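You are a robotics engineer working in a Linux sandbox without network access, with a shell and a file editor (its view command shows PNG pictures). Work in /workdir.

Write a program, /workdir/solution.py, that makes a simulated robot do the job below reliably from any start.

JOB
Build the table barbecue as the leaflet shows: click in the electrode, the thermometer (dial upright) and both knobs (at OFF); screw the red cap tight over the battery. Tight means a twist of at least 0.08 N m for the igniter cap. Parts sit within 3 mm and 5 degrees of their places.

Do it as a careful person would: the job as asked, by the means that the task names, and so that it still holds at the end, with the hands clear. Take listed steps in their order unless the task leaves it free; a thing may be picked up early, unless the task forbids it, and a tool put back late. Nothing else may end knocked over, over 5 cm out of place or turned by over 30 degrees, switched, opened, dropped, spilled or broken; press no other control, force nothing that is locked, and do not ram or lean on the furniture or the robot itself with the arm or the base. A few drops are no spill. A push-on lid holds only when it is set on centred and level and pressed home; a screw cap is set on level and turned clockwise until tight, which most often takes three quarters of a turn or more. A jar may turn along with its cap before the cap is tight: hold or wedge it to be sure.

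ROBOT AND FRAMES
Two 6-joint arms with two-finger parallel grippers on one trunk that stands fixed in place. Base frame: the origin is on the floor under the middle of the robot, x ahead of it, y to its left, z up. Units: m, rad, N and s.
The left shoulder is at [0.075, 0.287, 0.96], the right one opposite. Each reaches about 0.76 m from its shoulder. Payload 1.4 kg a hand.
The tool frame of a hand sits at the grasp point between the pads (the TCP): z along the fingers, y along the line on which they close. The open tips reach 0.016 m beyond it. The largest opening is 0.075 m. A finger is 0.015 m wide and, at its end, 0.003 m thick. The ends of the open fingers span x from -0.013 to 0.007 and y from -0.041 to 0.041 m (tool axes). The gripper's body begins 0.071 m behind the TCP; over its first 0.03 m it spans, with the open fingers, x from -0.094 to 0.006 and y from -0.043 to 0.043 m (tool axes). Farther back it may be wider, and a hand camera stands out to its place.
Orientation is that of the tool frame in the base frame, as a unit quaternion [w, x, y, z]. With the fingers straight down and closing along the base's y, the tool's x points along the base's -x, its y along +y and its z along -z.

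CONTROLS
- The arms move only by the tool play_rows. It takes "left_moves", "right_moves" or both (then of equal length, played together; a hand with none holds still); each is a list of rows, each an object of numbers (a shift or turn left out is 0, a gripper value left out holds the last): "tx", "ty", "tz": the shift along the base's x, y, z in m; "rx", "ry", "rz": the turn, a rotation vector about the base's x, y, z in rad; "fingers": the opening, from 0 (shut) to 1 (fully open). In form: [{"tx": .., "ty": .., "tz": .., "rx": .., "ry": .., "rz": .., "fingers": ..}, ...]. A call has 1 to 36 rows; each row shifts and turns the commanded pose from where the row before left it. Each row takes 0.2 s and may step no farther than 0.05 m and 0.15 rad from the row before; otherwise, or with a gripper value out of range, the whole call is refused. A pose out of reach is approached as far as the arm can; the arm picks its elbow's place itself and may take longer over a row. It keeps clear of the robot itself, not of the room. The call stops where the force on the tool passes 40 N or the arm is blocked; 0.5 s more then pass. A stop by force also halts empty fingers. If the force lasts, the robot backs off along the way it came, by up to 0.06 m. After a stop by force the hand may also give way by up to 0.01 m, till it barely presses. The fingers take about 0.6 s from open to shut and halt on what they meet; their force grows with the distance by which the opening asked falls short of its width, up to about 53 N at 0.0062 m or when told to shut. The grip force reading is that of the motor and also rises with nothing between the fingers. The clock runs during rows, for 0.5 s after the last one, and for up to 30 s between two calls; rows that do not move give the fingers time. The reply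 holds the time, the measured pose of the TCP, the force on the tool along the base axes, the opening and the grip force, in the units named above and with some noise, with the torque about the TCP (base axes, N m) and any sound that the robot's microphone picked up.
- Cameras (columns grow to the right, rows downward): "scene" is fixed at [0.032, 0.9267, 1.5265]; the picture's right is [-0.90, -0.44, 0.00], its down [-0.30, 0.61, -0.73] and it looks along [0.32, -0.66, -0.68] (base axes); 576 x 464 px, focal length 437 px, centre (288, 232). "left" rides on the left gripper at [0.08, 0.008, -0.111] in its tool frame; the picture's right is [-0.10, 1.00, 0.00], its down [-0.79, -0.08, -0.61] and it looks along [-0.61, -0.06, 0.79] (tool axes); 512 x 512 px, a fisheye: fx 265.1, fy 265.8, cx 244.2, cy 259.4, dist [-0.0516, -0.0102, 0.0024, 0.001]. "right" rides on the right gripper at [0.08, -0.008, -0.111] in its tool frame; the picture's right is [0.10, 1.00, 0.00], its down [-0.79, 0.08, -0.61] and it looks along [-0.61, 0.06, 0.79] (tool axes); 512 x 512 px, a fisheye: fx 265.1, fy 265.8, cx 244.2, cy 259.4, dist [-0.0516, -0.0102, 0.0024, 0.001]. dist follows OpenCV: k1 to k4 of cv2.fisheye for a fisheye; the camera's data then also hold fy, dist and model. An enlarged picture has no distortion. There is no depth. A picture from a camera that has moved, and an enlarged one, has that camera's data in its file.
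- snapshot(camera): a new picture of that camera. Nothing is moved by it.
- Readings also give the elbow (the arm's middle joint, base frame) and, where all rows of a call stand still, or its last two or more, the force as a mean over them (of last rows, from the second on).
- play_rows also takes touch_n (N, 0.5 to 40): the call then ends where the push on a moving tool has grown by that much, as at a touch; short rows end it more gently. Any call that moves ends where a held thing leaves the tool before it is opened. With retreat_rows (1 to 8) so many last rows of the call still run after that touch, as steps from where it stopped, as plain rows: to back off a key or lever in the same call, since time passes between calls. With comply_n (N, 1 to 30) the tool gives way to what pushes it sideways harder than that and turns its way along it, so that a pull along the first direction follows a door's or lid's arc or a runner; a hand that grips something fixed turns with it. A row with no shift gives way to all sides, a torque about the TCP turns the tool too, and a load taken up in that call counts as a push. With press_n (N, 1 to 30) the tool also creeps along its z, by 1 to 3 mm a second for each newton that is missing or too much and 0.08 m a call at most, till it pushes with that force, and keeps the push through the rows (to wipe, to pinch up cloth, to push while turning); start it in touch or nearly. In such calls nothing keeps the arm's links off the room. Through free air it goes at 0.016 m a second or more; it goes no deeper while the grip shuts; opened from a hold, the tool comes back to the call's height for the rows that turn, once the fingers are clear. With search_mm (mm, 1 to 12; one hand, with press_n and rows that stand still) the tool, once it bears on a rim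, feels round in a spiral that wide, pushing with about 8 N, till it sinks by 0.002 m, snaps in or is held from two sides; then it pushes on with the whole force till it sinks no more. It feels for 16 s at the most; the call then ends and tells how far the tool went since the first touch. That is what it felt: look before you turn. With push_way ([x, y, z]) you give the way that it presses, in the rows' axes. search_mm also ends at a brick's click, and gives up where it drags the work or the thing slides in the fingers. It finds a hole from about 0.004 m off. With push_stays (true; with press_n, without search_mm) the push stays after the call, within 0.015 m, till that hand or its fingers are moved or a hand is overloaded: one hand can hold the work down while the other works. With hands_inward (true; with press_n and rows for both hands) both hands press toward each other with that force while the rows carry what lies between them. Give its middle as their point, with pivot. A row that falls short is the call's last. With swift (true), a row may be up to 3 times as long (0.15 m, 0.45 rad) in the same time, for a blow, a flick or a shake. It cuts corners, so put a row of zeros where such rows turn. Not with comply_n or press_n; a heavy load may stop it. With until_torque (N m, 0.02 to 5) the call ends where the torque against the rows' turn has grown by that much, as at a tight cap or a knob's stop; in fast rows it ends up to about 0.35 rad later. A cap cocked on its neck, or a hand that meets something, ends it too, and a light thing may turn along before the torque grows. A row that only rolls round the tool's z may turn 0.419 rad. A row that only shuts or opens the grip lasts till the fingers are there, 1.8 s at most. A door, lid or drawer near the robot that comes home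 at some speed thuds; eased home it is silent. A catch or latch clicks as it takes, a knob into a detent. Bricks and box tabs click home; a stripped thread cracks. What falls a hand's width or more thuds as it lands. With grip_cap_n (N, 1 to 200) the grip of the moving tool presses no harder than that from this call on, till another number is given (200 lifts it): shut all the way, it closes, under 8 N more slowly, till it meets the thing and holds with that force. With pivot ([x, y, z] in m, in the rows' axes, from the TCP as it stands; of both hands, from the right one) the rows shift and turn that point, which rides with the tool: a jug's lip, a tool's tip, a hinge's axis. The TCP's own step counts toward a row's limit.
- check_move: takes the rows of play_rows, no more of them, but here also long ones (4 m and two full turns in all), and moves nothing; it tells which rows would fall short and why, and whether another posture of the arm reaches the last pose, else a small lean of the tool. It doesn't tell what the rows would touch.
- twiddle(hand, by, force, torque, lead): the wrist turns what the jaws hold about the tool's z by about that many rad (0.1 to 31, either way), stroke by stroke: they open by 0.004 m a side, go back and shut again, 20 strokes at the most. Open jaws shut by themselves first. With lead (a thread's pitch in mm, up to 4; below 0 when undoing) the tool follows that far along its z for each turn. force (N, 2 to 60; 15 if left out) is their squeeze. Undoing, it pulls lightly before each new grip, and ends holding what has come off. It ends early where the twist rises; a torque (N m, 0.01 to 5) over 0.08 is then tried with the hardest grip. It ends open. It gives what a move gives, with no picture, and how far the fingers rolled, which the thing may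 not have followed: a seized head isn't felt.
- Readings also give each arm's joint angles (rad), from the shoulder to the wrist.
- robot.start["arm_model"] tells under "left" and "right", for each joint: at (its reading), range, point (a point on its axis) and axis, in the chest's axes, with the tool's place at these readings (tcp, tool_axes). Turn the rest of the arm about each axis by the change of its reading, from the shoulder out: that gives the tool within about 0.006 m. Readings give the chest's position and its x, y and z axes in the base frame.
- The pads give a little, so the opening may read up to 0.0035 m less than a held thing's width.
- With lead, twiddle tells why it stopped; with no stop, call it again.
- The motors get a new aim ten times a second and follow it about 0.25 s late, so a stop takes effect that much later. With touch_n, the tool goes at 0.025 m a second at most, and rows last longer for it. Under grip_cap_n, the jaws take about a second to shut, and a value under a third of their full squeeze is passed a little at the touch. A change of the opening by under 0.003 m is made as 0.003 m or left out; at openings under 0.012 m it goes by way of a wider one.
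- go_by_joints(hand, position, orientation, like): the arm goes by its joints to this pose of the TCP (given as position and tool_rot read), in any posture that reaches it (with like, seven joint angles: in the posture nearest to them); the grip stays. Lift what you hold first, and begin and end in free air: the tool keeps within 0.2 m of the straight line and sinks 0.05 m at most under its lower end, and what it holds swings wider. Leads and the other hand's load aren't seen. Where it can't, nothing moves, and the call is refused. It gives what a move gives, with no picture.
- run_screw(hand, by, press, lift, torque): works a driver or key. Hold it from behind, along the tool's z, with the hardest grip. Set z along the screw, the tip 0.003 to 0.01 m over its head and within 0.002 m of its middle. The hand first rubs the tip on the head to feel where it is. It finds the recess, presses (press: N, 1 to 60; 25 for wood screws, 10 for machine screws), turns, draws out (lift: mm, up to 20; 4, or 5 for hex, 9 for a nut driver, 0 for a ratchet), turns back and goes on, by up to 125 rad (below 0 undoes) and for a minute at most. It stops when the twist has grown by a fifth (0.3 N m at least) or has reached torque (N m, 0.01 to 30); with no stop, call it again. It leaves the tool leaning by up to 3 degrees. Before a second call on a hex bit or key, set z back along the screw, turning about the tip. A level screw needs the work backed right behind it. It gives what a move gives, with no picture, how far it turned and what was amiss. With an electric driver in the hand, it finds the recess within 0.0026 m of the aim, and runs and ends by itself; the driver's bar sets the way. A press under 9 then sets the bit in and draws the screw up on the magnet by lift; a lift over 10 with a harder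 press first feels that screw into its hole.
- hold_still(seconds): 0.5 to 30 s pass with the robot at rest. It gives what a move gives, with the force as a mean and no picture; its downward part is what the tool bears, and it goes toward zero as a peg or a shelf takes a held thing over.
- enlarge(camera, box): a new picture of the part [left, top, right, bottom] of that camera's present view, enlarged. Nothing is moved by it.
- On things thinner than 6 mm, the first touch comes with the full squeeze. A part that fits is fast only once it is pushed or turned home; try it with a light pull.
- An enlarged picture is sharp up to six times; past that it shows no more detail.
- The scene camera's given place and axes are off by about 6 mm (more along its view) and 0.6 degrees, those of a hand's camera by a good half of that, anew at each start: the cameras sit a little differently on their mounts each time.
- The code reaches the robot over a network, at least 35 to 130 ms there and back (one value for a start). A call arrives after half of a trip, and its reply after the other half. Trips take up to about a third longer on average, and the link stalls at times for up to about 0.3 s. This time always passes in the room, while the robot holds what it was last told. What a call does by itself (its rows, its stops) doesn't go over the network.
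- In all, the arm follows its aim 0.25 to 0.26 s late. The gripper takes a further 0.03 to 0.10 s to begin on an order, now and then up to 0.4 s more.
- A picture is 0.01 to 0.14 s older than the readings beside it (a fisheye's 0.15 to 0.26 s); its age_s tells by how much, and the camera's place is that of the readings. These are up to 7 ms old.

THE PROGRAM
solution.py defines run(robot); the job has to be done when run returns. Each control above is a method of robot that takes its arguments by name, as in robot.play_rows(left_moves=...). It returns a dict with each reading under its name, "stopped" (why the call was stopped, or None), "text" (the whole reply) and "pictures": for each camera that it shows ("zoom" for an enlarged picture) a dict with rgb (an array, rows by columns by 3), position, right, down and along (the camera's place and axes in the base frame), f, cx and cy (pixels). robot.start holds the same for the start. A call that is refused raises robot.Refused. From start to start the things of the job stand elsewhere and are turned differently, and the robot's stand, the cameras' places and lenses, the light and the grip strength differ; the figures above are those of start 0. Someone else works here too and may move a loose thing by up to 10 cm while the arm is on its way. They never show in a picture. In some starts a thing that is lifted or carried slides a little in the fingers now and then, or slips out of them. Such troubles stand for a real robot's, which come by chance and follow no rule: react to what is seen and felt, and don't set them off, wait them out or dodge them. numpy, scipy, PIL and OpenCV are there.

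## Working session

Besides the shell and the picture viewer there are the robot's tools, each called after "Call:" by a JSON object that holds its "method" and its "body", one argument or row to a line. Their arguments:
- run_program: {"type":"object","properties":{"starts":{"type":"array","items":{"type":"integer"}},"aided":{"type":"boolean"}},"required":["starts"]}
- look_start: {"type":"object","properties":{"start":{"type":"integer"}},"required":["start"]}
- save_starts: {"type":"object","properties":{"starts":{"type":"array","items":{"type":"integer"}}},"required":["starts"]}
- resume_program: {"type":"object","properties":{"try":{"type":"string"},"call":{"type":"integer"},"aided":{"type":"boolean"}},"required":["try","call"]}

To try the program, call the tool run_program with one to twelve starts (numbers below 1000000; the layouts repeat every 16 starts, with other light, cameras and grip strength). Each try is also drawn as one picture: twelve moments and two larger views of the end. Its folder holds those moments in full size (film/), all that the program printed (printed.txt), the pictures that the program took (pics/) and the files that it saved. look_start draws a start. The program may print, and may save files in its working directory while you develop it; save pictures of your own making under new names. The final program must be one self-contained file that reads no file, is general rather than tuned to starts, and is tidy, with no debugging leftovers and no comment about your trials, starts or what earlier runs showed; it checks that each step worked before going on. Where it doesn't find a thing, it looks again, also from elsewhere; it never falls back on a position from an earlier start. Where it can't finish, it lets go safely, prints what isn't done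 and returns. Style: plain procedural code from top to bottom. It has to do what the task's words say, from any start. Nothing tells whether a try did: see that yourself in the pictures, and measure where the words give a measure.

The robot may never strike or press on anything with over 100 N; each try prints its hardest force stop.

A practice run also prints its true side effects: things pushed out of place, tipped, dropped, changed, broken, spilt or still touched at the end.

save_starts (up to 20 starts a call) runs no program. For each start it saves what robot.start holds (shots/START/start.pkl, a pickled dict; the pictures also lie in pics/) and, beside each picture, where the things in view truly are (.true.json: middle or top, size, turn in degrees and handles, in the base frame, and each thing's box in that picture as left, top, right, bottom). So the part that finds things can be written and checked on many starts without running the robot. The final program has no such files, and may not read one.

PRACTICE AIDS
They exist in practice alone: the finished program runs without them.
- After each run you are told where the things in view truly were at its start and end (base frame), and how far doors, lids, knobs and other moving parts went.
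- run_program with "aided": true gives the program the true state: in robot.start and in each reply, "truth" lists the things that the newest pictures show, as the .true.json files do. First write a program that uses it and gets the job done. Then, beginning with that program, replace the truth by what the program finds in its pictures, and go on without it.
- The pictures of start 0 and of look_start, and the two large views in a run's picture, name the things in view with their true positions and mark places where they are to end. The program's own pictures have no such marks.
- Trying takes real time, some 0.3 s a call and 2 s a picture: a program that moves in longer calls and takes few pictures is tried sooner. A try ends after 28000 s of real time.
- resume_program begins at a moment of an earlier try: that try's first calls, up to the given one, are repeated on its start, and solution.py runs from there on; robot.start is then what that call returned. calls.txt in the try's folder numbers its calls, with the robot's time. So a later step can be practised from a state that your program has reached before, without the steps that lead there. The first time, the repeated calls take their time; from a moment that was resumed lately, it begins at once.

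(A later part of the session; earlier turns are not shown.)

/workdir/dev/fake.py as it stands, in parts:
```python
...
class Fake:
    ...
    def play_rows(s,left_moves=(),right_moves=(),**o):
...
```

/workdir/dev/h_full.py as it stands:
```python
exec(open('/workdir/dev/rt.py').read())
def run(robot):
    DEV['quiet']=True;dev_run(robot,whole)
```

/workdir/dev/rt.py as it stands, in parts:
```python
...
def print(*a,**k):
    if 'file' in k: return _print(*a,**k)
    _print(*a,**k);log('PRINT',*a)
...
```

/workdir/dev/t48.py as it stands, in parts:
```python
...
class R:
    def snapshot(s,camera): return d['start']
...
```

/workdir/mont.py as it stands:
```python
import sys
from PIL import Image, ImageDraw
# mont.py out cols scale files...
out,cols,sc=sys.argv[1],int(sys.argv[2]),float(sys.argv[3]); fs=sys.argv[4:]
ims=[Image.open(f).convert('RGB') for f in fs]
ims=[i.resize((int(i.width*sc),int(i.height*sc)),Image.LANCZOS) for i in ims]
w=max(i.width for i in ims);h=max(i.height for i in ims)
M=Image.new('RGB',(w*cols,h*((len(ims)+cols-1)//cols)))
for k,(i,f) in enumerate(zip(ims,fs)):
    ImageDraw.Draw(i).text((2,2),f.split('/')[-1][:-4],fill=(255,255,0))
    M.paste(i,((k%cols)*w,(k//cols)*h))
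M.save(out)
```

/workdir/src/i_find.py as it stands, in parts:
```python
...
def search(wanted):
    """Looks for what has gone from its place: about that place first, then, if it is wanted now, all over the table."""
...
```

```bash
cd /workdir; grep -n "battery" runs/043_start48/log.txt | head -20; W=170 ./lg 043_start48 940 1000 | head -70
```

```text
29:  11    14 cand battery 8 W m 0.24 s 0.27 c 0.12 b -0.23 v 0.93 err 630 90
30:  11    14 cand battery 8 W m 0.27 s 0.32 c 0.04 b -0.20 v 1.00 err 636 90
31:  11    14 cand battery 8 W m 0.14 s 0.33 c -0.10 b -0.49 v 1.00 err 632 90
59:  16    37 cand battery 13 W m 0.11 s 0.36 c -0.48 b -0.20 v 1.00 err 534 90
60:  16    37 cand battery 13 W m 0.00 s 0.33 c -0.10 b -0.72 v 0.46 err 193 90
61:  16    37 cand battery 13 W m 0.00 s 0.38 c -0.39 b 0.01 v 0.58 err 230 90
89:  24    56 cand battery 20 W m 0.00 s 0.48 c -0.35 b 0.16 v 0.57 err 343 90
90:  24    56 cand battery 20 W m 0.00 s 0.57 c -0.23 b -0.00 v 0.36 err 391 90
91:  24    56 cand battery 20 W m 0.00 s 0.30 c -0.27 b -0.50 v 0.63 err 178 90
113:  29    69 cand battery 26 W m 0.00 s 0.26 c -0.35 b 0.03 v 0.77 err 505 90
114:  29    69 cand battery 26 W m -0.00 s 0.25 c -0.54 b -0.14 v 0.59 err 523 90
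127:  31    82 cand battery 31 W m 0.15 s 0.40 c -0.62 b 0.55 v 1.00 err 558 90
128:  31    82 cand battery 31 W m -0.00 s 0.22 c -0.44 b -0.15 v 0.34 err 516 90
129:  31    82 cand battery 31 W m -0.00 s 0.00 c -0.41 b -0.24 v 0.09 err 483 90
142:  36    98 cand battery 36 W m 0.00 s 0.37 c -0.25 b -0.11 v 0.44 err 566 90
143:  36    98 cand battery 36 W m 0.22 s 0.44 c -0.56 b 0.59 v 1.00 err 182 90
144:  36    98 cand battery 36 W m 0.06 s 0.29 c -0.57 b 0.56 v 1.00 err 220 90
166:  39   106 cand battery 38 W m 0.00 s 0.53 c -0.33 b 0.10 v 0.52 err 336 90
167:  39   106 cand battery 38 W m 0.14 s 0.35 c -0.53 b 0.63 v 1.00 err 181 90
168:  39   106 cand battery 38 W m 0.00 s 0.31 c -0.56 b 0.70 v 0.70 err 273 90
 941 1385 see firebox 941 W True 0.82 421 0.6 1.4 2.0 |0.3 -0.1 -0.0
 942 1385 see knob 2 942 Z True 0.60 242 0.2 0.0 -0.1 |0.1 0.1 0.0
 942 1385 SEAT knob 2 believed -2.5 -0.5 17.0 |0.2 0.5 0.2 true [-1.6 0.8 14.5] tilt 0 yaw -1
 943 1387 > [0.3 -2.1 0.4] did [0.8 -1.6 1.7] at [0.5 0.9 1.3] F [2.4 4.6 0.3] 
 944 1388 > [-0.4 -0.7 -0.9] did [0.8 -0.9 -1.3] at [1.3 0. -0.1] F [0.8 2. -0.2] 
 945 1390 > [-0.9 -0. 0.1] did [0.4 -0.6 -0.2] at [1.7 -0.6 -0.3] F [-0.3 -0.7 -1.] 
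 945 1390 home_in 3 calls [-0.4 2.5 -0.5] -> [1.7 -0.6 -0.3] rot [0.7 -0.3 -0.]
 946 1390 see firebox 946 W True 0.83 414 0.5 -0.8 0.5 |-0.0 -0.0 -0.1
 946 1390 see knob 2 946 W True 0.50 206 -0.1 -0.0 0.1 |-0.0 -0.0 -0.0
 946 1390 SEAT knob 2 believed 0.0 1.2 16.8 |0.3 0.7 0.0 true [0.4 1.9 14.5] tilt 0 yaw -1
 947 1392 > [-0.9 0.1 0.5] did [0.3 1.9 2.3] at [1.5 1.8 1.6] F [-0.8 -1.8 -1.1] 
 948 1393 > [-1.3 -1.5 -1.3] did [-3.2 -1.5 -2.] at [-1.7 0.3 -0.4] F [2.5 4.4 -0.3] 
 949 1394 > [1.3 -0.2 0.3] w [2.3 0. 0.] did [3.1 -4.1 3.3] at [1.4 -3.8 2.9] F [-1.9 -3.9 -0.6] 
 949 1394 home_in 3 calls [1.2 -0.1 -0.7] -> [1.4 -3.8 2.9] rot [-0.5 0.2 -0.1]
 950 1394 see firebox 950 W True 0.81 427 1.8 -1.5 1.9 |-0.0 -0.1 -0.2
 950 1394 see knob 2 950 W True 0.58 210 -0.1 -0.0 0.1 |0.0 -0.1 0.0
 950 1394 SEAT knob 2 believed 2.7 0.2 18.9 |-0.3 -0.5 0.1 true [3.5 0.1 16.5] tilt 0 yaw -1
 951 1396 > [-0. 2.4 -1.2] did [-0.4 3.2 -0.3] at [-0.4 0.4 1.1] F [-1. -1.7 -0.2] 
 951 1396 home_in 1 calls [0. -2.7 1.4] -> [-0.4 0.4 1.1] rot [-0.4 0.3 0.3]
 952 1396 see firebox 952 W True 0.83 418 -0.6 1.6 0.8 |0.2 0.0 0.1
 952 1396 see knob 2 952 W True 0.58 207 -0.1 -0.0 0.1 |0.0 -0.0 -0.0
 952 1396 SEAT knob 2 believed 0.6 -0.1 18.0 |-0.2 -0.5 0.1 true [1.4 1. 15.5] tilt 0 yaw -1
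 952 1396 home_in 0 calls [-0.1 -0.6 0.5] -> [-0.1 -0.6 0.5] rot [-0.5 0.2 0.1]
 953 1398 > [0.1 0.3 -2.5] did [-1.1 0.4 -0.4] at [-1.2 -0.2 21.5] F [-0.3 -0.1 0.6] 
 954 1399 > [0. 0. -2.5] did [0.4 -1.1 -4.5] at [-0.8 -1.3 17.1] F [-1.9 -3.6 0.1] 
 955 1400 > [0.5 0.8 -2.5] did [1.1 0.7 -2.7] at [0.3 -0.6 14.4] F [-2.3 -4.4 -1.] 
 956 1402 > [-0.2 0.3 -2.5] w [-3.5 0. 0.] did [-2.5 3. -3.2] at [-2.2 2.4 11.3] F [2.1 4.6 -0.3] 
 957 1403 > [1.3 -1.5 -2.5] w [-0.6 0. 0.] did [1.1 -1.4 -2.1] at [-1.1 1. 9.2] F [0.5 3.6 -0.4] 
 958 1404 > [0.7 -0.6 -2.5] did [0.2 -0.2 0.3] at [-0.9 0.8 9.5] F [-2.4 -0.2 2.2] 
 959 1405 > [0. -0. -2.5] did [-0.6 0.4 -0.1] at [-1.4 1.2 9.4] F [-2.7 0.3 6.3] 
 960 1407 > [0. 0. 3.3] did [2.2 -1.7 1.1] at [0.7 -0.5 10.6] F [-2.6 -3.3 -1.1] 
 960 1407 lower 8 calls [-0.1 -0.6 22.] -> [0.7 -0.5 10.6] rot [0.2 0.2 0.1]
 961 1407 see firebox 961 W True 0.83 396 1.8 -0.2 2.7 |0.2 -0.2 -0.2
 962 1407 see knob 2 962 Z True 0.57 241 0.1 0.0 -0.0 |0.0 0.0 -0.1
 962 1407 SEAT knob 2 believed 0.4 -0.4 4.5 |-0.4 0.0 0.2 true [0.5 -0.1 2.5] tilt 0 yaw 0
 962 1407 MAKE_FAST knob 2
 962 1407 PRESS_HOME knob 2
 965 1413 see firebox 965 W True 0.82 393 0.4 1.8 2.2 |0.3 -0.1 0.0
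 966 1413 see knob 2 966 Z True 0.56 245 0.1 0.0 0.0 |0.0 -0.1 -0.0
 966 1413 SEAT knob 2 believed 0.2 -1.1 3.2 |0.0 -0.2 0.6 true [0.5 -0.1 0.5] tilt 0 yaw 0
 968 1420 LET_GO knob 2
 972 1425 see firebox 972 W True 0.81 471 2.9 -2.0 2.5 |-0.0 -0.2 -0.3
 972 1425 see knob 2 972 W True 0.65 227 1.3 -0.4 1.0 |0.1 -0.8 -0.1
 972 1425 SEAT knob 2 believed 0.2 1.2 0.6 |0.8 0.2 -0.2 true [0.5 -0.1 -0.5] tilt 0 yaw 0
 972 1425 friction [0.4 3.3 0.8 5. 4.4 5.2] [1.4 3.7 2.4 5.8 4.2 4.2]
 972 1425 SAVE put knob 2 real 986
 972 1425 TAKE battery right cost 5.8
 972 1425 TRAVEL right [709. -143. 802.] tilt 55
 976 1432 see battery 976 W True 0.75 129 8.7 0.6 -8.2 |-0.0 0.6 0.3
 977 1432 see battery 977 Z True 0.79 163 -0.2 0.1 -0.1 |0.2 -0.1 -0.4
 978 1434 > [-1. -2.9 -12.] did [0.3 -2.9 -12.7] at [1.3 0.2 -0.1] F [-2.8 -0.8 0.9] 
 978 1434 home_in 1 calls [1.1 3. 12.6] -> [1.3 0.2 -0.1] rot [0.4 0.1 -0.7]
 980 1436 see battery 980 Z False 0.07 116 0.0 -0.0 0.0 |-0.0 0.0 0.0
 981 1438 > [8.9 1.9 19.4] did [7.7 1.9 23.] at [-1.6 -0.1 2.6] F [0.7 0.4 -0.8] 
 982 1440 > [1.4 0.1 -2.3] did [11.8 2.6 16.5] at [10.2 2.5 19.2] F [-0.9 -0.2 1.] 
 983 1441 > [-9.7 -2.3 -18.2] did [-22. -5.1 -36.7] at [-11.8 -2.7 -17.5] F [2.5 0.8 -1.4] 
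 983 1441 home_in 3 calls [-9.3 -2. -20.4] -> [-11.8 -2.7 -17.5] rot [-0.7 3.2 -0.4]
 983 1441 lower 0 calls [-11.8 -2.7 -5.5] -> [-11.8 -2.7 -5.5] rot [-0.7 3.2 -0.4]
 984 1443 TROUBLE take the fingers missed it
 984 1443 PRINT battery: the fingers missed it
 984 1443 RECOVER battery
 984 1443 BACK_OFF right
 985 1444 TRAVEL right [411. 140. 960.] tilt 40
 986 1446 TROUBLE travel the arm met something on its way
 986 1446 PRINT battery: there is no way to hold it
 986 1446 RECOVER battery
 986 1446 BACK_OFF right
 989 1451 TRAVEL right [368. 147. 986.] tilt 40
 991 1454 see firebox 991 W False 0.22 540 0.0 0.0 -0.0 |-0.0 0.0 -0.0
 991 1454 see firebox 991 W False 0.38 635 0.0 0.0 -0.0 |-0.0 0.0 -0.0
```

```bash
cd /workdir; cat dev/truth.py | head -60; cat lg; cat dev/ov.sh; cat dev/fake.py
```

```text
ROOM={0:(.716,.203),1:(.766,.253),2:(.766,.253),3:(.766,.203),4:(.766,.203),5:(.716,.103),6:(.616,.253),7:(.716,.203),8:(.766,.203),9:(.666,.203),10:(.716,.203),11:(.716,.253),12:(.666,.253),13:(.716,.153),14:(.716,.253),15:(.716,.203)}
STAND={0:(.232,.028),1:(.257,.013),2:(.28,.02),3:(.243,-.015),4:(.261,-.03),5:(.22,.003),6:(.209,.008),7:(.287,-.02),8:(.25,.013),9:(.218,.02),10:(.222,-.018),11:(.241,.036),12:(.252,.002),13:(.248,-.026),14:(.233,.024),15:(.24,-.018)}
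def all_truth(s):
    T={}
    for f in glob.glob(f'/workdir/shots/{s%16}/pics/*.true.json'):
        for t in json.load(open(f))['things']: T[t['name'],tuple(t['centre'])]=t
    return list(T.values())
def truth_kind(t): return {'tube':'burner','block':'rack'}.get(t['name'].split()[-1],t['name'].split()[-1])
def truth_pose(t):
    k=truth_kind(t);T=pose(rot_z(t['yaw']*DEG),[*t['centre'][:2],t['foot_top_z'][0]-.74])
    if k=='firebox': T=T@shift(0,.0305,0)
    if k=='knob': T=T@shift(0,-.001,0)
    if k in('electrode','thermometer','battery'): T=pose(rot_z(t['yaw']*DEG)@rot_y(t['tilt']*DEG),np.array(t['centre'])-[0,0,.74])@shift(0,0,-t['size'][2]/2)
    elif t.get('tilt',0)>2: T=T@pose(rot_y(t['tilt']*DEG))
    return T
def enter_truth(tr,s,sd=1):
    RIG['surveyed']=True
    cnt={}
    for t in tr:
        k=truth_kind(t);cnt[k]=cnt.get(k,0)+1;n=k+(f' {cnt[k]}' if k in('burner','tent','grate','knob') else '')
        set_node(n,'table',truth_pose(t),doubt(sd,.1,.05,sd),kind=k,wander=WANDERS.get(k,ON_TABLE),seat=None)
        if k=='firebox': set_node('stand','table',shift(*ROOM[s%16],0)@shift(.0124,.0064,0),doubt(8,0,0,.5),kind='stand',wander=doubt(0,0,0,0))
#!/bin/bash
# lg RUN [from] [to] : condensed log
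f=$(ls -d /workdir/runs/$1*|head -1)/log.txt
awk -v a=${2:-0} -v b=${3:-99999} '($1+0>=a && $1+0<=b) || $1 !~ /^[0-9]+$/' $f | sed 's/  */ /g; s/\[ /[/g; s/ \]/]/g' | cut -c1-${W:-150}
#!/bin/bash
# overview of runs
for d in /workdir/runs/$1*; do b=$(basename $d); echo "== $b"; W=${W:-260} /workdir/lg $b | grep -E 'FOUND|PRINT|LOSE|Error|PUSH|SAVE put|SAVE notf' | sed 's/SAVE put/+/; s/ real [0-9]*//' | awk '/ \+ /{printf "%s(%s) ", $4, $1; next} {print ""; print}' | grep -v '^$'; done
# kinematic stand-in for the robot: checks plans and routes offline
import os,sys;os.environ['OPENBLAS_NUM_THREADS']='1'
os.makedirs('/tmp/fake'+sys.argv[1],exist_ok=True)
exec(open('/workdir/dev/rt.py').read())
class Fake:
    Refused=Exception
    def __init__(s,st): s.start=st;s.t=0;s.T={h:pose(Rotation.from_quat(st[h+'_tool_rot'],scalar_first=True).as_matrix(),st[h+'_position']) for h in HANDS};s.g={h:.075 for h in HANDS};s.low=(1,'')
    def play_rows(s,left_moves=(),right_moves=(),**o):
        stop=None
        for h,rows in zip(HANDS,(left_moves,right_moves)):
            for r in rows:
                st=np.array([r.get(k,0) for k in('tx','ty','tz','rx','ry','rz')]);assert norm(st[:3])<=.05 and norm(st[3:])<=.15
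                s.T[h]=nudge(s.T[h],st);s.t+=.2
                if 'fingers' in r: s.g[h]=r['fingers']*.075 or DEV['width']
                if joint_room(joints_for(h,s.T[h]))<0: print('LIMIT',h,np.round(joint_room(joints_for(h,s.T[h]))*1000),[f.name for f in traceback.extract_stack() if 'src' in f.filename][-6:-2])
        rep=dict(stopped=stop,time_s=s.t,heard='snap' if 'press_n' in o else None)
        for h in HANDS:
            rep.update({h+'_position':s.T[h][:3,3],h+'_tool_rot':Rotation.from_matrix(s.T[h][:3,:3]).as_quat(scalar_first=True),h+'_joint angles':np.insert(joints_for(h,s.T[h]),2,0),h+'_finger_gap':s.g[h],h+'_force':[0,0,0],h+'_wrist_torque':[0,0,0],h+'_gripper_force':0})
        return rep
FRICTION[:]=1e-9;BACKLASH[:]=0
def picture(h,around=None): return dict(hand=h)
def observe(*a,**k): return True
def save(t): pass
def tell(*a): pass
_take=take
def take(n,p): DEV['width']=p['width'];DEV['w']+=p['hand'][0];_take(n,p)
def fake_start(s):
    os.chdir('/tmp/fake'+sys.argv[1]);open('log.txt','w');st=pickle.load(open(f'/workdir/shots/{s}/start.pkl','rb'));RIG['robot']=Proxy(Fake(st));NODES.clear();BELIEF['cov']=np.zeros((0,0));begin_belief(st);enter_truth(all_truth(s),s)
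def look_about(h): return {}
def scan(h): pass
def take_bearings(l): return True
def share_in_view(*a): return 1
def find_marks(n,h): return True
def screw_tight(n,s): pass
_grasp=grasp
def grasp(n,p): DEV['width']=p['width'];DEV['w']+='.';_grasp(n,p)
def look_at(*a): return True
def seat_miss(*a): return 0
_lower=lower
def lower(h,aim,*a,**k):
    n=load_of(h)
    if n and DEV.get('floor') is not None: aim=raised(aim,max(0,DEV['floor']-(aim@NODES[n]['T'])[2,3]))
    _lower(h,aim,*a,**k)
_sd=set_down
def set_down(n,h,s): DEV['floor']=(where(h)@s)[2,3];_sd(n,h,s)
_pi=feed_in
def feed_in(n,r): DEV['floor']=(where(host_of(n))@r)[2,3];_pi(n,r)
def check_ends(*a): pass
_fp=fit_part
def fit_part(n,s):
    DEV['w']+=' '+n[:3]+':';t=time.time();_fp(n,s)
    if time.time()-t>20: DEV['w']+=f'({time.time()-t:.0f}s)'
if __name__=='__main__':
    describe_kinds();only=[a for a in sys.argv[1:] if not a.isdigit()]
    for s in [int(a) for a in sys.argv[1:] if a.isdigit()]:
        fake_start(s);DEV['w']='';t=time.time()
        for k in KINDS.values():
            if 'shunned' in k: k['shunned']*=0
        for k in SEATS:
            for n,seat in zip(things(k),SEATS[k]['seats']):
                if only and k not in only and list(SEATS).index(k)<max(map(list(SEATS).index,only)): set_node(n,host_of(n),seat,SEATED,seat=seat)
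                elif only and k not in only: NODES[n]['seat']=seat
        _assemble();clear_hands()
        print(s,DEV['w'],[k for k,_ in open_seats()],f"robot {DEV['t']:.0f}s real {time.time()-t:.0f}",flush=True)
```

```bash
cd /workdir; cat > dev/t60.py <<'E'
import pickle,sys,numpy as np
np.set_printoptions(precision=1,suppress=True,linewidth=170)
rec=pickle.load(open(f'/workdir/runs/{sys.argv[1]}/rec.pkl','rb'));h=sys.argv[4]
for c,n,k,r in rec:
    if int(sys.argv[2])<=c<=int(sys.argv[3]) and n=='play_rows':
        rows=k.get(h+'_moves',[]);s=np.array([[x.get(a,0) for a in('tx','ty','tz','rx','ry','rz')] for x in rows]).sum(0) if rows else np.zeros(6)
        print(c,len(rows),s[:3]*1000,s[3:]*57.3,'pos',np.array(r[h+'_position'])*1000,'q',np.delete(r[h+'_joint angles'],2)*57.3,r['stopped'],[ (a,str(b)[:100]) for a,b in r.items() if not a.startswith(('left','right','chest','text','time','stopped','hardest','stops')) and b])
E
python dev/t60.py 043_start48 972 990 right
```

```text
973 2 [-7.9 -5.4 34.9] [ 1.1 -0.5 -0.4] pos [386.7 106.6 922.1] q [ 58.5  52.3  44.8  66.8 124.8  51.8] None []
974 13 [ 309.8 -260.   -16.7] [  3.9 -12.6  10.2] pos [ 692.  -153.5  906.3] q [14.9 58.8 44.8 27.7 97.7  1.4] None []
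975 5 [  19.7    4.9 -118.2] [ 0.  -0.1 -0. ] pos [ 712.1 -148.   791.5] q [14.9 72.9 43.8 14.4 97.6  1.2] None []
978 3 [ -1.4  -2.9 -11.5] [-0.2  0.8 -0.2] pos [ 712.6 -150.1  780.9] q [14.7 74.4 42.9 14.3 97.6  1.2] None []
979 6 [ 12.8  -1.  -20.6] [-0.5  1.1  0.7] pos [ 720.4 -152.8  747.2] q [14.3 87.6 22.2 24.2 97.1  0.5] None []
981 4 [11.4  2.6 27. ] [ 0.8 -3.1 -0. ] pos [ 729.  -150.9  770.6] q [14.3 87.8 17.8 26.2 97.2  0.5] stopped in row 4 (right hand): the arm was blocked; the commanded pose is now the measured one []
982 3 [ 1.   0.  -5.1] [ 0.1 -0.2 -0. ] pos [ 741.3 -148.   783.3] q [14.3 88.6 15.5 23.8 97.2  0.5] stopped in row 3 (right hand): the arm was blocked; the commanded pose is now the measured one []
983 4 [-11.   -2.8 -13.7] [-0.8  3.1  0. ] pos [ 718.1 -153.6  751.6] q [14.3 86.1 23.9 24.5 97.2  0.5] None []
984 2 [0 0 0] [0. 0. 0.] pos [ 723.3 -152.2  758.1] q [14.3 86.9 21.6 24.7 97.2  0.5] None []
985 2 [0 0 0] [0. 0. 0.] pos [ 725.6 -151.6  761.4] q [14.3 85.8 23.5 23.  97.2  0.5] None []
986 4 [-19.7  -4.6  85.7] [-0.  0.  0.] pos [ 710.8 -155.5  858.2] q [14.3 65.6 43.6 20.8 97.1  0.4] stopped in row 4 (right hand): the arm was blocked; the commanded pose is now the measured one []
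987 2 [0 0 0] [0. 0. 0.] pos [ 708.3 -156.6  853.3] q [14.2 65.5 44.3 20.8 97.1  0.4] stopped in row 2 (right hand): the arm was blocked; the commanded pose is now the measured one []
988 4 [-0.6 -0.2 24.3] [ 0. -0. -0.] pos [ 709.8 -155.9  872.4] q [14.3 65.4 40.4 24.8 97.1  0.4] None []
989 3 [-1.  -0.3 11.7] [-0.2  0.7  0. ] pos [ 711.5 -155.9  890.2] q [14.2 65.8 35.8 28.7 97.1  0.4] None []
990 14 [-333.   283.1   89.1] [-6.7 13.  25.1] pos [373.4 127.5 973.6] q [ 57.7  42.7  50.6  56.7 106.8  15.8] None []
```

```bash
cd /workdir; grep -n -m1 "TAKE electrode" runs/043_start49/log.txt; n=$(grep -m1 "TAKE electrode" runs/043_start49/log.txt | awk '{print $1}'); W=170 ./lg 043_start49 $n $((n+22)) | grep -v cand | head -50; grep -h -A2 FOUND runs/0[34]*/log.txt | grep -E 'left|right' | awk '{$1="";$2="";print}' | sed 's/  */ /g' | cut -c1-60 | sort -u | head -50
```

```text
224:  63   133 TAKE electrode right cost 6.4
 63 133 see firebox 63 W True 0.64 442 3.9 -0.4 1.8 |0.0 -0.4 -0.1
 63 133 see stand 63 W True 0.77 154 -0.3 1.1 0.1 |-0.0 -0.1 0.2
 63 133 see burner 2 63 W True 0.69 230 3.2 1.9 0.5 |-0.1 -0.2 0.2
 63 133 stand now [6.1 -4.9] missing 0
 63 133 FOUND firebox 3/0; hood 2/1; grate 1 5/0; tent 1 2/0; tent 2 4/1; rack nan/nan; burner 1 5/1; cup 3/1; thermometer 3/3; knob 1 4/0; battery 2/0; electrode 2/0; te
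 63 133 left [0.1 -0.1 -0.1 3.1 0.9 1.6 -0. 0. 0.] -0.8 -4.1 -2.7 |-0.2 0.4 0.1
 63 133 right [-0.9 -0.4 -0.1 -0.1 -1.3 -3.6 0.1 0. 0.] -0.1 0.1 0.3 |-0.7 0.6 0.1
 63 133 friction [1.1 2.7 0.8 5. 4.2 4.5] [1.1 2.7 0.8 5. 4.2 4.5]
 63 133 SAVE survey real 146
 63 133 TAKE electrode right cost 6.4
 63 133 TRAVEL right [477. 72. 786.] tilt 45
 66 139 see firebox 66 W True 0.61 163 2.6 -0.6 2.2 |0.1 -0.3 -0.3
 66 139 see electrode 66 W True 0.72 90 0.3 0.7 0.2 |0.0 -0.0 0.0
 67 139 see electrode 67 Z True 0.69 149 -1.7 1.0 0.1 |0.0 -0.1 0.3
 68 141 > [4.4 -2.4 0.2] did [5. -4.5 -0.1] at [0.3 -1.9 -0.3] F [-1.9 -2.1 1.] 
 68 141 home_in 1 calls [-4.6 2.6 -0.2] -> [0.3 -1.9 -0.3] rot [-0. -0.2 -0.5]
 70 143 see electrode 70 Z True 0.69 145 -0.6 0.6 0.4 |0.1 -0.0 0.0
 71 144 > [-1.3 0.8 0.6] did [-0.4 0.9 0.6] at [1.2 -0.1 -0.2] F [1.3 0.8 -0.9] 
 72 146 > [-0.9 0.1 0.1] did [-1.2 -0.1 -0.9] at [0. -0.2 -1.] F [2.5 2.3 -1.4] 
 72 146 home_in 2 calls [1.6 -1. -0.7] -> [0. -0.2 -1.] rot [-0.2 -0.2 -0.]
 73 147 > [-0. 0.1 -4.] did [-0.3 0.3 -2.] at [-0.3 0.1 9.] F [-1.5 -2. 1.3] 
 74 148 > [0.2 -0.1 -4.] did [3.2 -0.1 -1.4] at [2.9 0. 7.6] F [-4.1 -5.3 3.6] 
 75 149 > [-0. -0. -4.] did [1.7 -1.5 -2.3] at [4.6 -1.5 5.3] F [-3.5 -5.8 4.1] 
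 76 150 > [-2.7 0.9 -4.] did [2. -0.1 -0.7] at [6.6 -1.6 4.6] F [-2.7 -6.3 5.9] 
 77 152 > [0. 0. 7.7] did [-5. 0.3 0.9] at [1.6 -1.3 5.6] F [2.4 0.9 -1.1] 
 77 152 lower 5 calls [0. -0.2 11.] -> [1.6 -1.3 5.6] rot [-0.3 -0.4 -1.3]
 77 152 TROUBLE take the hand does not get down to it
 77 152 PRINT electrode: the hand does not get down to it
 77 152 RECOVER electrode
 77 152 BACK_OFF right
 83 160 TRAVEL right [442. 174. 950.] tilt 46
 left [ 0. 0.3 -0. -3.4 1.9 -2. 0.1 -0. -0. ] 0.3 3.1 -3.6 |
 left [ 0.1 -0.1 -0.1 3.1 0.9 1.6 -0. 0. 0. ] -0.8 -4.1 -2.7
 left [ 0.1 -0.2 0.1 1.2 1.3 -1.9 -0. 0. -0. ] 3.9 1.1 -2.0 
 left [ 0.1 0.1 -0.2 1.6 1.4 -1.9 -0.1 0. -0. ] -5.1 -6.4 4.
 left [ 0.3 -0. -0.1 3. 0.8 2. 0. 0. 0. ] 0.8 0.8 -1.4 |0.1 
 left [ 0.3 0.2 -0.3 0.7 1.9 1.8 0. -0. -0. ] 2.9 1.0 3.0 |0
 left [ 0.3 0.5 -0. -1.5 2.2 -0.6 -0.1 0. -0. ] 4.6 0.4 -3.8
 left [ 0.4 -0.3 0.7 2.6 1.5 1.9 -0.1 0.1 0. ] -3.4 1.1 -0.8
 left [-0. -0.1 -0.1 3.1 0.9 1.7 -0. 0. 0. ] -3.1 -0.3 -0.8 
 left [-0. -0.1 -0.2 -0.5 1.1 3.3 0.1 -0. -0. ] 3.1 2.1 -7.0
 left [-0. -0.2 -0.6 -2. 2.8 0.1 -0.2 0. 0. ] 3.5 1.4 -2.3 |
 left [-0.2 0.4 0.1 -0. -1.1 1.1 -0. 0. 0. ] 9.1 5.4 -4.4 |-
 left [-0.3 0.2 0.3 -0.5 1.5 -2.2 -0. 0. 0. ] -2.5 -0.2 3.0 
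 left [-0.5 0.1 -0.1 -0.2 1.5 -2. 0. -0. 0. ] -0.3 1.7 -2.7 
 right [ 0.2 -0.3 0.7 -5.2 0. 2.3 0.1 -0. -0. ] 4.5 -2.8 -0.
 right [ 0.2 0.2 -0.6 -1.8 2.2 3.3 0.1 0. 0. ] -0.5 1.3 -1.5
 right [ 0.2 0.4 0. -4.9 1.9 -2.7 0. 0.1 0. ] 2.9 -2.3 -2.7 
 right [-0. -0. 0.2 -4.8 -0. 2.1 0.1 -0. -0. ] -2.6 -0.5 0.4
 right [-0. 0.4 0.6 -0.6 -0.1 -4.4 0.1 0. -0. ] 2.1 -2.1 -4.
 right [-0.2 -0.1 -1.1 -7.6 1.2 -2.5 0.1 0. 0. ] -3.1 2.1 2.
 right [-0.2 0.1 0.2 -3. 0.4 -6.8 0.1 -0. -0. ] 0.3 0.6 -2.8
 right [-0.5 -0.1 -0.3 -4.5 -0.1 2.3 0.1 0. 0. ] 4.5 -2.5 0.
 right [-0.5 0.3 1.1 -1.5 -1.4 -3.5 0.1 0.1 0. ] 1.6 -0.5 -7
 right [-0.6 -0.4 -0.5 -6.2 -0.9 4. 0.1 0. 0. ] 3.7 -4.0 1.2
 right [-0.6 0.1 -0.1 -0.2 -1.3 -3.3 0.1 0. -0. ] 2.4 -2.2 -
 right [-0.7 -0. -0.1 -7.5 -0.8 4.1 -0. 0. 0. ] -1.7 1.5 0.1
 right [-0.8 0.1 0.5 -0.3 -1.7 -3.3 0.1 0. 0. ] 2.0 -0.3 -7.
 right [-0.9 -0.4 -0.1 -0.1 -1.3 -3.6 0.1 0. 0. ] -0.1 0.1 0
```

```bash
cd /workdir; ls runs/043_start49/ov | sed -n 1,60p | tr '\n' ' '; python mont.py v/a.png 3 0.7 runs/043_start49/ov/0066.png runs/043_start49/ov/0070.png runs/043_start49/ov/0086.png; python - <<'E'
import pickle,glob
for n in (66,70,86,87,88,89,90):
    try: l,st=pickle.load(open(f'/workdir/runs/043_start49/ov/{n:04d}.pkl','rb'))
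    except Exception: continue
    print(n,[(t['name'],t['centre'],t['yaw'],t.get('tilt')) for t in l['truth'] if t['name'].split()[-1] in('electrode','firebox')])
E
```

```text
0008.pkl 0008.png 0009.pkl 0009.png 0010.pkl 0010.png 0011.pkl 0011.png 0012.pkl 0012.png 0013.pkl 0013.png 0014.pkl 0014.png 0015.pkl 0015.png 0016.pkl 0016.png 0018.pkl 0018.png 0019.pkl 0019.png 0020.pkl 0020.png 0021.pkl 0021.png 0022.pkl 0022.png 0023.pkl 0023.png 0024.pkl 0024.png 0025.pkl 0025.png 0026.pkl 0026.png 0028.pkl 0028.png 0029.pkl 0029.png 0030.pkl 0030.png 0031.pkl 0031.png 0032.pkl 0032.png 0033.pkl 0033.png 0034.pkl 0034.png 0035.pkl 0035.png 0037.pkl 0037.png 0038.pkl 0038.png 0039.pkl 0039.png 0040.pkl 0040.png 66 [('barbecue firebox', [0.518, 0.252, 0.799], -90.0, 0), ('spark electrode', [0.49, 0.082, 0.746], 27.0, 90)]
70 [('barbecue firebox', [0.518, 0.252, 0.799], -90.0, 0), ('spark electrode', [0.49, 0.082, 0.746], 27.0, 90)]
86 [('barbecue firebox', [0.518, 0.253, 0.799], -90.0, 0), ('spark electrode', [0.514, 0.159, 0.746], 143.0, 90)]
```

View /workdir/v/a.png

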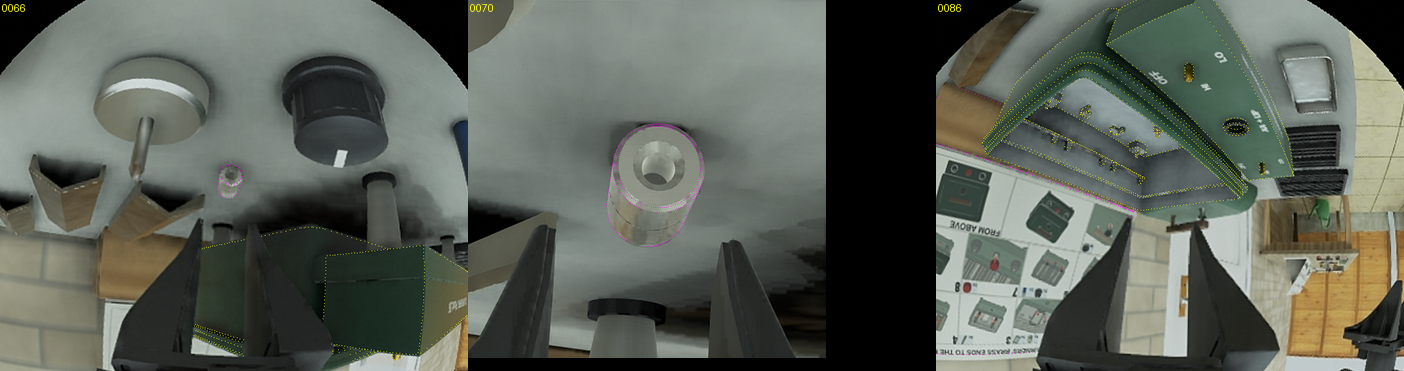

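```bash
cd /workdir; cat > solution.py <<'E'
import pickle,cv2
def run(robot):
    rec=pickle.load(open('/workdir/runs/043_start49/rec.pkl','rb'))
    for c,n,k,r in rec:
        if 73<=c<=83 and n=='play_rows':
            rep=robot.play_rows(**k)
            p=robot.snapshot(camera='right')
            cv2.imwrite(f'p{c}.png',p['pictures']['right']['rgb'][...,::-1])
            print(c,rep['right_position'],rep['right_finger_gap'],[(t['centre'],t['yaw']) for t in p['truth'] if 'electrode' in t['name']])
E
```

```text
(no output)
```

Call:
{"method": "resume_program", "body": {
  "try": "043_start49",
  "call": 72,
  "aided": true
}}

```text
start 49: the program ran to its end; ended at 160 s after 22 calls; force stops 0; side effects: none; picture: runs/044_start49/film.png
truly, at the start (base frame, m): barbecue firebox middle [0.518, 0.252, 0.799], turned -90.0 degrees; foil grease cup middle [0.35, 0.306, 0.751], turned -2.0 degrees; burner tube middle [0.662, -0.166, 0.751], turned -89.0 degrees; burner tube middle [0.608, -0.218, 0.751], turned -92.0 degrees; flame tent middle [0.605, 0.061, 0.751], turned -90.0 degrees; flame tent middle [0.59, -0.013, 0.751], turned -90.0 degrees; flame tent middle [0.681, -0.086, 0.751], turned -98.0 degrees; half grate middle [0.389, 0.636, 0.747], turned 86.0 degrees; half grate middle [0.402, 0.477, 0.747], turned -93.0 degrees; igniter battery middle [0.361, 0.118, 0.765], turned 11.0 degrees; barbecue hood middle [0.67, 0.606, 0.793], turned -165.0 degrees; spark electrode middle [0.49, 0.082, 0.746], turned 27.0 degrees; burner knob middle [0.4, 0.067, 0.752], turned -44.0 degrees; burner knob middle [0.334, 0.051, 0.752], turned 163.0 degrees; igniter cap middle [0.38, -0.214, 0.752], turned 77.0 degrees; hood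 thermometer middle [0.439, 0.018, 0.758], turned -106.0 degrees
truly, at the end (base frame, m): barbecue firebox middle [0.518, 0.253, 0.799], turned -90.0 degrees; foil grease cup middle [0.35, 0.306, 0.751], turned -2.0 degrees; burner tube middle [0.662, -0.166, 0.751], turned -89.0 degrees; burner tube middle [0.608, -0.218, 0.751], turned -92.0 degrees; flame tent middle [0.605, 0.061, 0.751], turned -90.0 degrees; flame tent middle [0.59, -0.013, 0.751], turned -90.0 degrees; flame tent middle [0.681, -0.086, 0.751], turned -98.0 degrees; half grate middle [0.389, 0.636, 0.747], turned 86.0 degrees; half grate middle [0.402, 0.477, 0.747], turned -93.0 degrees; igniter battery middle [0.361, 0.118, 0.765], turned 11.0 degrees; barbecue hood middle [0.67, 0.606, 0.793], turned -165.0 degrees; spark electrode middle [0.514, 0.159, 0.746], turned 143.0 degrees; burner knob middle [0.4, 0.067, 0.752], turned -44.0 degrees; burner knob middle [0.334, 0.051, 0.752], turned 163.0 degrees; igniter cap middle [0.38, -0.214, 0.752], turned 77.0 degrees; hood thermometer middle [0.439, 0.018, 0.758], turned -106.0 degrees
73 [0.4773, 0.0844, 0.7695] 0.0238 [([0.49, 0.082, 0.746], 27.0)]
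74 [0.4798, 0.0845, 0.7681] 0.0237 [([0.49, 0.082, 0.746], 27.0)]
75 [0.4809, 0.0837, 0.7653] 0.0237 [([0.49, 0.082, 0.746], 27.0)]
76 [0.4811, 0.0842, 0.7632] 0.0235 [([0.49, 0.082, 0.746], 27.0)]
77 [0.4793, 0.0846, 0.7672] 0.0238 [([0.49, 0.082, 0.746], 27.0)]
78 [0.4801, 0.0818, 0.7675] 0.0315 [([0.49, 0.082, 0.746], 27.0)]
79 [0.4769, 0.0854, 0.7865] 0.0318 [([0.49, 0.082, 0.746], 27.0)]
80 [0.4769, 0.0852, 0.8052] 0.0318 [([0.49, 0.082, 0.746], 27.0)]
81 [0.4764, 0.0848, 0.8253] 0.0318 [([0.514, 0.159, 0.746], 143.0)]
82 [0.4766, 0.0852, 0.8448] 0.0318 [([0.514, 0.159, 0.746], 143.0)]
83 [0.4768, 0.0854, 0.8656] 0.0318 [([0.514, 0.159, 0.746], 143.0)]
```

```bash
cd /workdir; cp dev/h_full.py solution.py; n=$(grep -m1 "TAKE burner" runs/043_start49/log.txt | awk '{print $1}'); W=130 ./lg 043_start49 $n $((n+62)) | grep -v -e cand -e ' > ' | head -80
```

```text
 177 308 see cup 177 Z True 0.71 307 -0.3 -0.3 -0.3 |0.1 0.1 0.2
 177 308 see cup 176 W True 0.79 267 0.2 -0.1 -0.3 |0.0 -0.0 -0.0
 177 308 SEAT cup believed -0.8 -0.1 -0.4 |0.6 0.6 0.6 true [0. -0.6 0.5] tilt 0 yaw 0
 177 308 friction [1. 2.5 1.1 5. 4.2 4.5] [0.8 2.9 0.9 5. 4.2 4.5]
 177 308 SAVE put cup real 254
 177 308 TAKE burner 2 right cost 4.3
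 177 308 TRAVEL right [605. -220. 787.] tilt 25
 177 308 TRAVEL left [220. 480. 970.] tilt 0
 180 321 see burner 2 180 W True 0.73 210 -2.0 -1.8 -2.4 |-0.2 0.3 -0.2
 181 321 see burner 2 181 Z True 0.77 209 0.3 0.2 0.0 |0.0 -0.1 0.0
 182 323 home_in 1 calls [1.5 3.3 0.4] -> [1. 0.4 -0.4] rot [0.3 -0.2 0.1]
 184 324 see burner 2 184 Z True 0.74 207 0.6 0.6 0.4 |0.0 -0.2 0.0
 186 327 home_in 2 calls [-0.8 -1.3 0.2] -> [0.1 0.3 -0.5] rot [-0.3 -0. -0.1]
 189 330 lower 3 calls [0.1 0.3 11.5] -> [0.6 -0. 0.7] rot [-0.4 0.5 -0.2]
 193 335 see burner 2 193 Z True 0.73 212 -0.4 0.2 -0.1 |-0.2 -0.0 -0.1
 193 335 held 2.7 0.2 0.4 |0.2 -0.2 -0.1
 193 335 friction [1. 2.5 1.1 5. 4.2 4.5] [0.8 2.9 0.2 5. 4.2 4.5]
 193 335 SAVE took burner 2 real 267
 193 335 SET_DOWN burner 2 table [340. -20. -0.]
 193 335 TRAVEL right [339. -21. 788.] tilt 25
 197 342 see burner 2 197 W True 0.73 184 -0.1 -0.1 -0.1 |-0.1 0.0 0.1
 197 342 home_in 0 calls [1.8 0.9 4.4] -> [1.8 0.9 4.4] rot [0.6 -0.2 0.3]
 201 348 lower 3 calls [-0.3 0.4 15.2] -> [-0.2 0.1 10.5] rot [-0.2 0.1 0.]
 201 348 LET_GO burner 2
 205 352 see burner 2 205 W True 0.72 211 1.3 0.3 0.6 |0.0 -0.0 -0.4
 206 352 see burner 2 206 Z True 0.76 211 -0.4 -0.1 0.8 |0.2 -0.1 0.2
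 206 352 friction [1. 2.5 1.1 5. 4.2 4.5] [0.7 2.9 0.7 5. 4.2 4.5]
 206 352 SAVE down burner 2 real 276
 206 352 TAKE burner 2 left cost 1.7
 206 352 TRAVEL left [331. -29. 787.] tilt 10
 206 352 TRAVEL right [230. -490. 890.] tilt 0
 211 363 see burner 2 211 W True 0.66 217 1.1 -3.9 0.7 |-0.4 -0.2 0.4
 212 363 see burner 2 212 Z True 0.72 225 -0.0 0.9 -0.2 |0.1 -0.0 0.0
 212 363 home_in 0 calls [-1. -0.2 1.8] -> [-1. -0.2 1.8] rot [-0.2 0.6 -0.8]
 214 365 see burner 2 214 Z True 0.73 219 -0.5 -1.0 -0.2 |-0.1 -0.0 -0.1
 214 365 home_in 0 calls [0.6 -0.1 -0.2] -> [0.6 -0.1 -0.2] rot [0.1 -0.1 0.2]
 217 369 lower 3 calls [0.6 -0.1 11.8] -> [0.1 0.7 1.] rot [0.2 0. 0.4]
 221 373 see burner 2 221 Z True 0.71 207 -0.2 -0.3 0.5 |0.1 0.3 -0.5
 221 373 held 0.4 -0.1 -0.4 |-0.1 0.2 0.5
 221 373 friction [1. 2.5 1.8 5. 4.2 4.5] [0.7 2.9 0.7 5. 4.2 4.5]
 221 373 SAVE took burner 2 real 286
 221 373 FEED_IN burner 2 roll 0
 221 373 TRAVEL left [538. 175. 888.] tilt 10
 225 380 see firebox 225 W True 0.59 764 3.8 -2.5 1.4 |-0.3 -0.6 -0.2
 225 380 see burner 2 225 W True 0.69 198 -0.3 0.0 0.2 |-0.0 -0.0 0.1
 225 380 SEAT burner 2 believed -1.9 -1.1 86.3 |-0.6 -0.6 0.1 true [-2. -1.5 87.] tilt 0 yaw 0
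 226 380 see firebox 226 W True 0.59 764 -3.8 0.9 -0.0 |0.0 0.0 -0.0
 226 380 see burner 2 226 W True 0.69 198 -0.2 -0.0 0.1 |-0.0 0.0 -0.0
 226 380 SEAT burner 2 believed -1.0 2.6 86.4 |-0.6 -0.7 0.1 true [-2. -0.5 88.] tilt 0 yaw 0
 228 384 home_in 2 calls [2.4 0.9 -2.6] -> [0.9 -1.4 0.3] rot [0.2 0.2 -0.4]
 229 384 see firebox 229 W True 0.59 758 0.3 0.2 0.2 |0.0 -0.0 0.0
 229 384 see burner 2 229 W True 0.72 199 -0.1 -0.0 0.1 |0.0 -0.0 -0.0
 229 384 SEAT burner 2 believed 1.4 0.8 89.2 |-0.2 0.2 -0.5 true [1. -2.5 91.] tilt 0 yaw -1
 229 384 home_in 0 calls [0.5 -1.5 0.2] -> [0.5 -1.5 0.2] rot [0.2 0.2 -0.5]
 231 387 see firebox 231 W True 0.65 515 1.9 -1.0 0.8 |-0.2 -0.3 0.1
 231 387 see burner 2 231 W True 0.62 190 -0.0 -0.0 0.0 |-0.0 -0.0 0.0
 231 387 SEAT burner 2 believed -0.5 -1.0 38.1 |-0.2 0.2 -0.2 true [-1. -3.5 40.] tilt 0 yaw 0
 234 391 home_in 3 calls [-1.1 0.5 2.1] -> [-0.6 0. -1.5] rot [0.2 -0.1 -0.2]
 235 391 see firebox 235 W True 0.66 498 0.7 -0.2 0.3 |-0.0 -0.1 -0.0
 235 391 see burner 2 235 W True 0.62 185 -0.0 -0.0 0.0 |-0.0 -0.0 0.0
 235 391 SEAT burner 2 believed -0.2 -1.0 34.1 |0.0 0.2 -0.1 true [-0. -3.5 36.] tilt 0 yaw 0
 238 395 home_in 3 calls [-1.1 0.2 -1.9] -> [1.5 -0.3 1.1] rot [0.1 -0.5 -0.1]
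 239 395 see firebox 239 W True 0.67 505 1.4 -0.2 0.9 |-0.0 -0.2 0.0
 239 395 see burner 2 239 W True 0.62 192 -0.0 -0.0 0.0 |-0.0 -0.0 0.0
 239 395 SEAT burner 2 believed 0.1 0.4 36.1 |0.3 0.0 -0.1 true [-0. -2.5 37.] tilt 0 yaw 0
 239 395 home_in 0 calls [0.3 -0.1 0.1] -> [0.3 -0.1 0.1] rot [0. -0.3 -0.1]
```

```bash
cd /workdir; python mont.py v/a.png 2 1.0 runs/043_start49/ov/0225.png runs/043_start49/ov/0226.png
```

```text
(no output)
```

View /workdir/v/a.png

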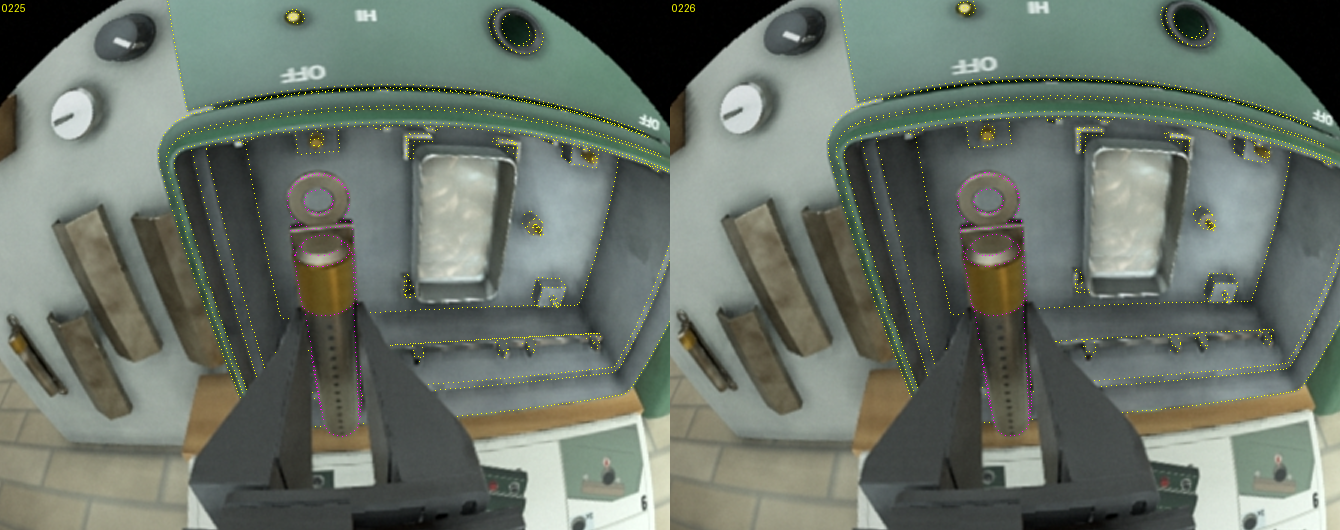

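```bash
cd /workdir; cat > dev/seaterr.py <<'E'
import re,glob,sys,numpy as np,collections
np.set_printoptions(precision=1,suppress=True)
for d in sorted(sum((glob.glob(f'/workdir/runs/{a}*') for a in sys.argv[1:]),[])):
    try: L=open(d+'/log.txt').read().split('\n')
    except Exception: continue
    E=collections.OrderedDict();hand=''
    for l in L:
        m=re.search(r'TAKE \w+( \d)? (left|right)',l)
        if m: hand=m.group(2)[0]
        m=re.search(r'SEAT (\w+ ?\d?) *believed (\S+) (\S+) (\S+) \|(\S+) (\S+) (\S+) +true \[(.*)\] tilt (\d+)',l)
        if m:
            b=np.array([float(m.group(i)) for i in(2,3,4)]);t=np.array([float(v) for v in m.group(8).split()])
            if 9<b[2]<45 and int(m.group(9))<3: E.setdefault((m.group(1).strip(),hand),[]).append(b-t)
    print(d.split('/')[-1],'; '.join(f"{k[0][:3]}{k[0][-1]*k[0][-1].isdigit()}{k[1]} {np.median(v,0)}".replace('[ ','[').replace('  ',' ') for k,v in E.items()))
E
python dev/seaterr.py 039 040 041 042 043
```

```text
039_start17 
039_start21 
039_start22 
039_start30 
040_start32 elel [-1.5 0.2 1. ]; cupl [0.5 1.5 -1. ]; bur1l [-0.  0.3 -1. ]
040_start35 elel [-0. -2.4 1.6]
041_start33 elel [-1.4 0.2 1.1]; cupl [-0.2 0.1 0. ]; bur2l [0.4 0.3 -0.8]; ten1l [0.5 2. 0.4]; ten3l [0.1 -0.5 2.6]
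041_start36 elel [-0.3 0.  0.2]; cupl [-0.7 0.3 -0.5]
042_start38 elel [0. -0.5 -0.6]; cupl [-0.3 0.7 -0.8]; bur2l [0.9 0.1 -1.1]; bur1l [0.8 0. -0.9]; ten1l [0.5 0.2 1. ]; ten3l [0.5 -0.2 0.8]; ten2l [-0.1 0.2 1.9]; gra1l [0.3 -0.3 -0.1]; gra2l [0.8 -0.9 0.4]; kno1l [0.4 0.9 0.7]; kno2l [0.8 0.2 0.1]; batl [-0.7 -0.3 0.5]; capl [0.2 -0.3 -1. ]; hool [-0.2 0.1 -0.3]; ther [-22.4 14.1  3.6]
042_start44 cupl [-0.5 0.5 -0.4]; bur2l [0.6 5.9 -1.8]; bur1l [-0.9 1.7 -0.4]; ten1l [0.1 0.9 0.3]; ten2l [0.1 -1.1 2.1]; ten3l [-0.3 0.6 1.3]; gra1l [-0.4 -2.1 1.5]; gra2l [-0.7 0.2 -0.6]; kno1l [-0.5 0.7 -0.6]; kno2l [-1.3 0.4 1.1]; batr [-2.1 0.  0.7]; capl [-1.  0. -1.1]; hool [-1.2 2.4 1.9]; thel [0.3 0.3 0.2]
043_start48 elel [-0.3 -0.2 -0.2]; cupl [0.  0.2 -0.2]; bur1l [-0.1 -0.9 0.2]; bur2l [-1. -0.1 0.4]; ten3l [0.1 -1.2 0.7]; ten2l [-0.1 -1.7 2.2]; ten1l [-0.8 -0.1 1.8]; gra1l [-0.2 0.1 0.1]; gra2l [0. -1. -0.1]; kno1l [-1.3 0.8 0.9]; kno2r [-0.6 -0.8 2.3]
043_start49 cupl [0.1 -0.3 -0.3]; bur2l [0.  2.5 -1.9]
```

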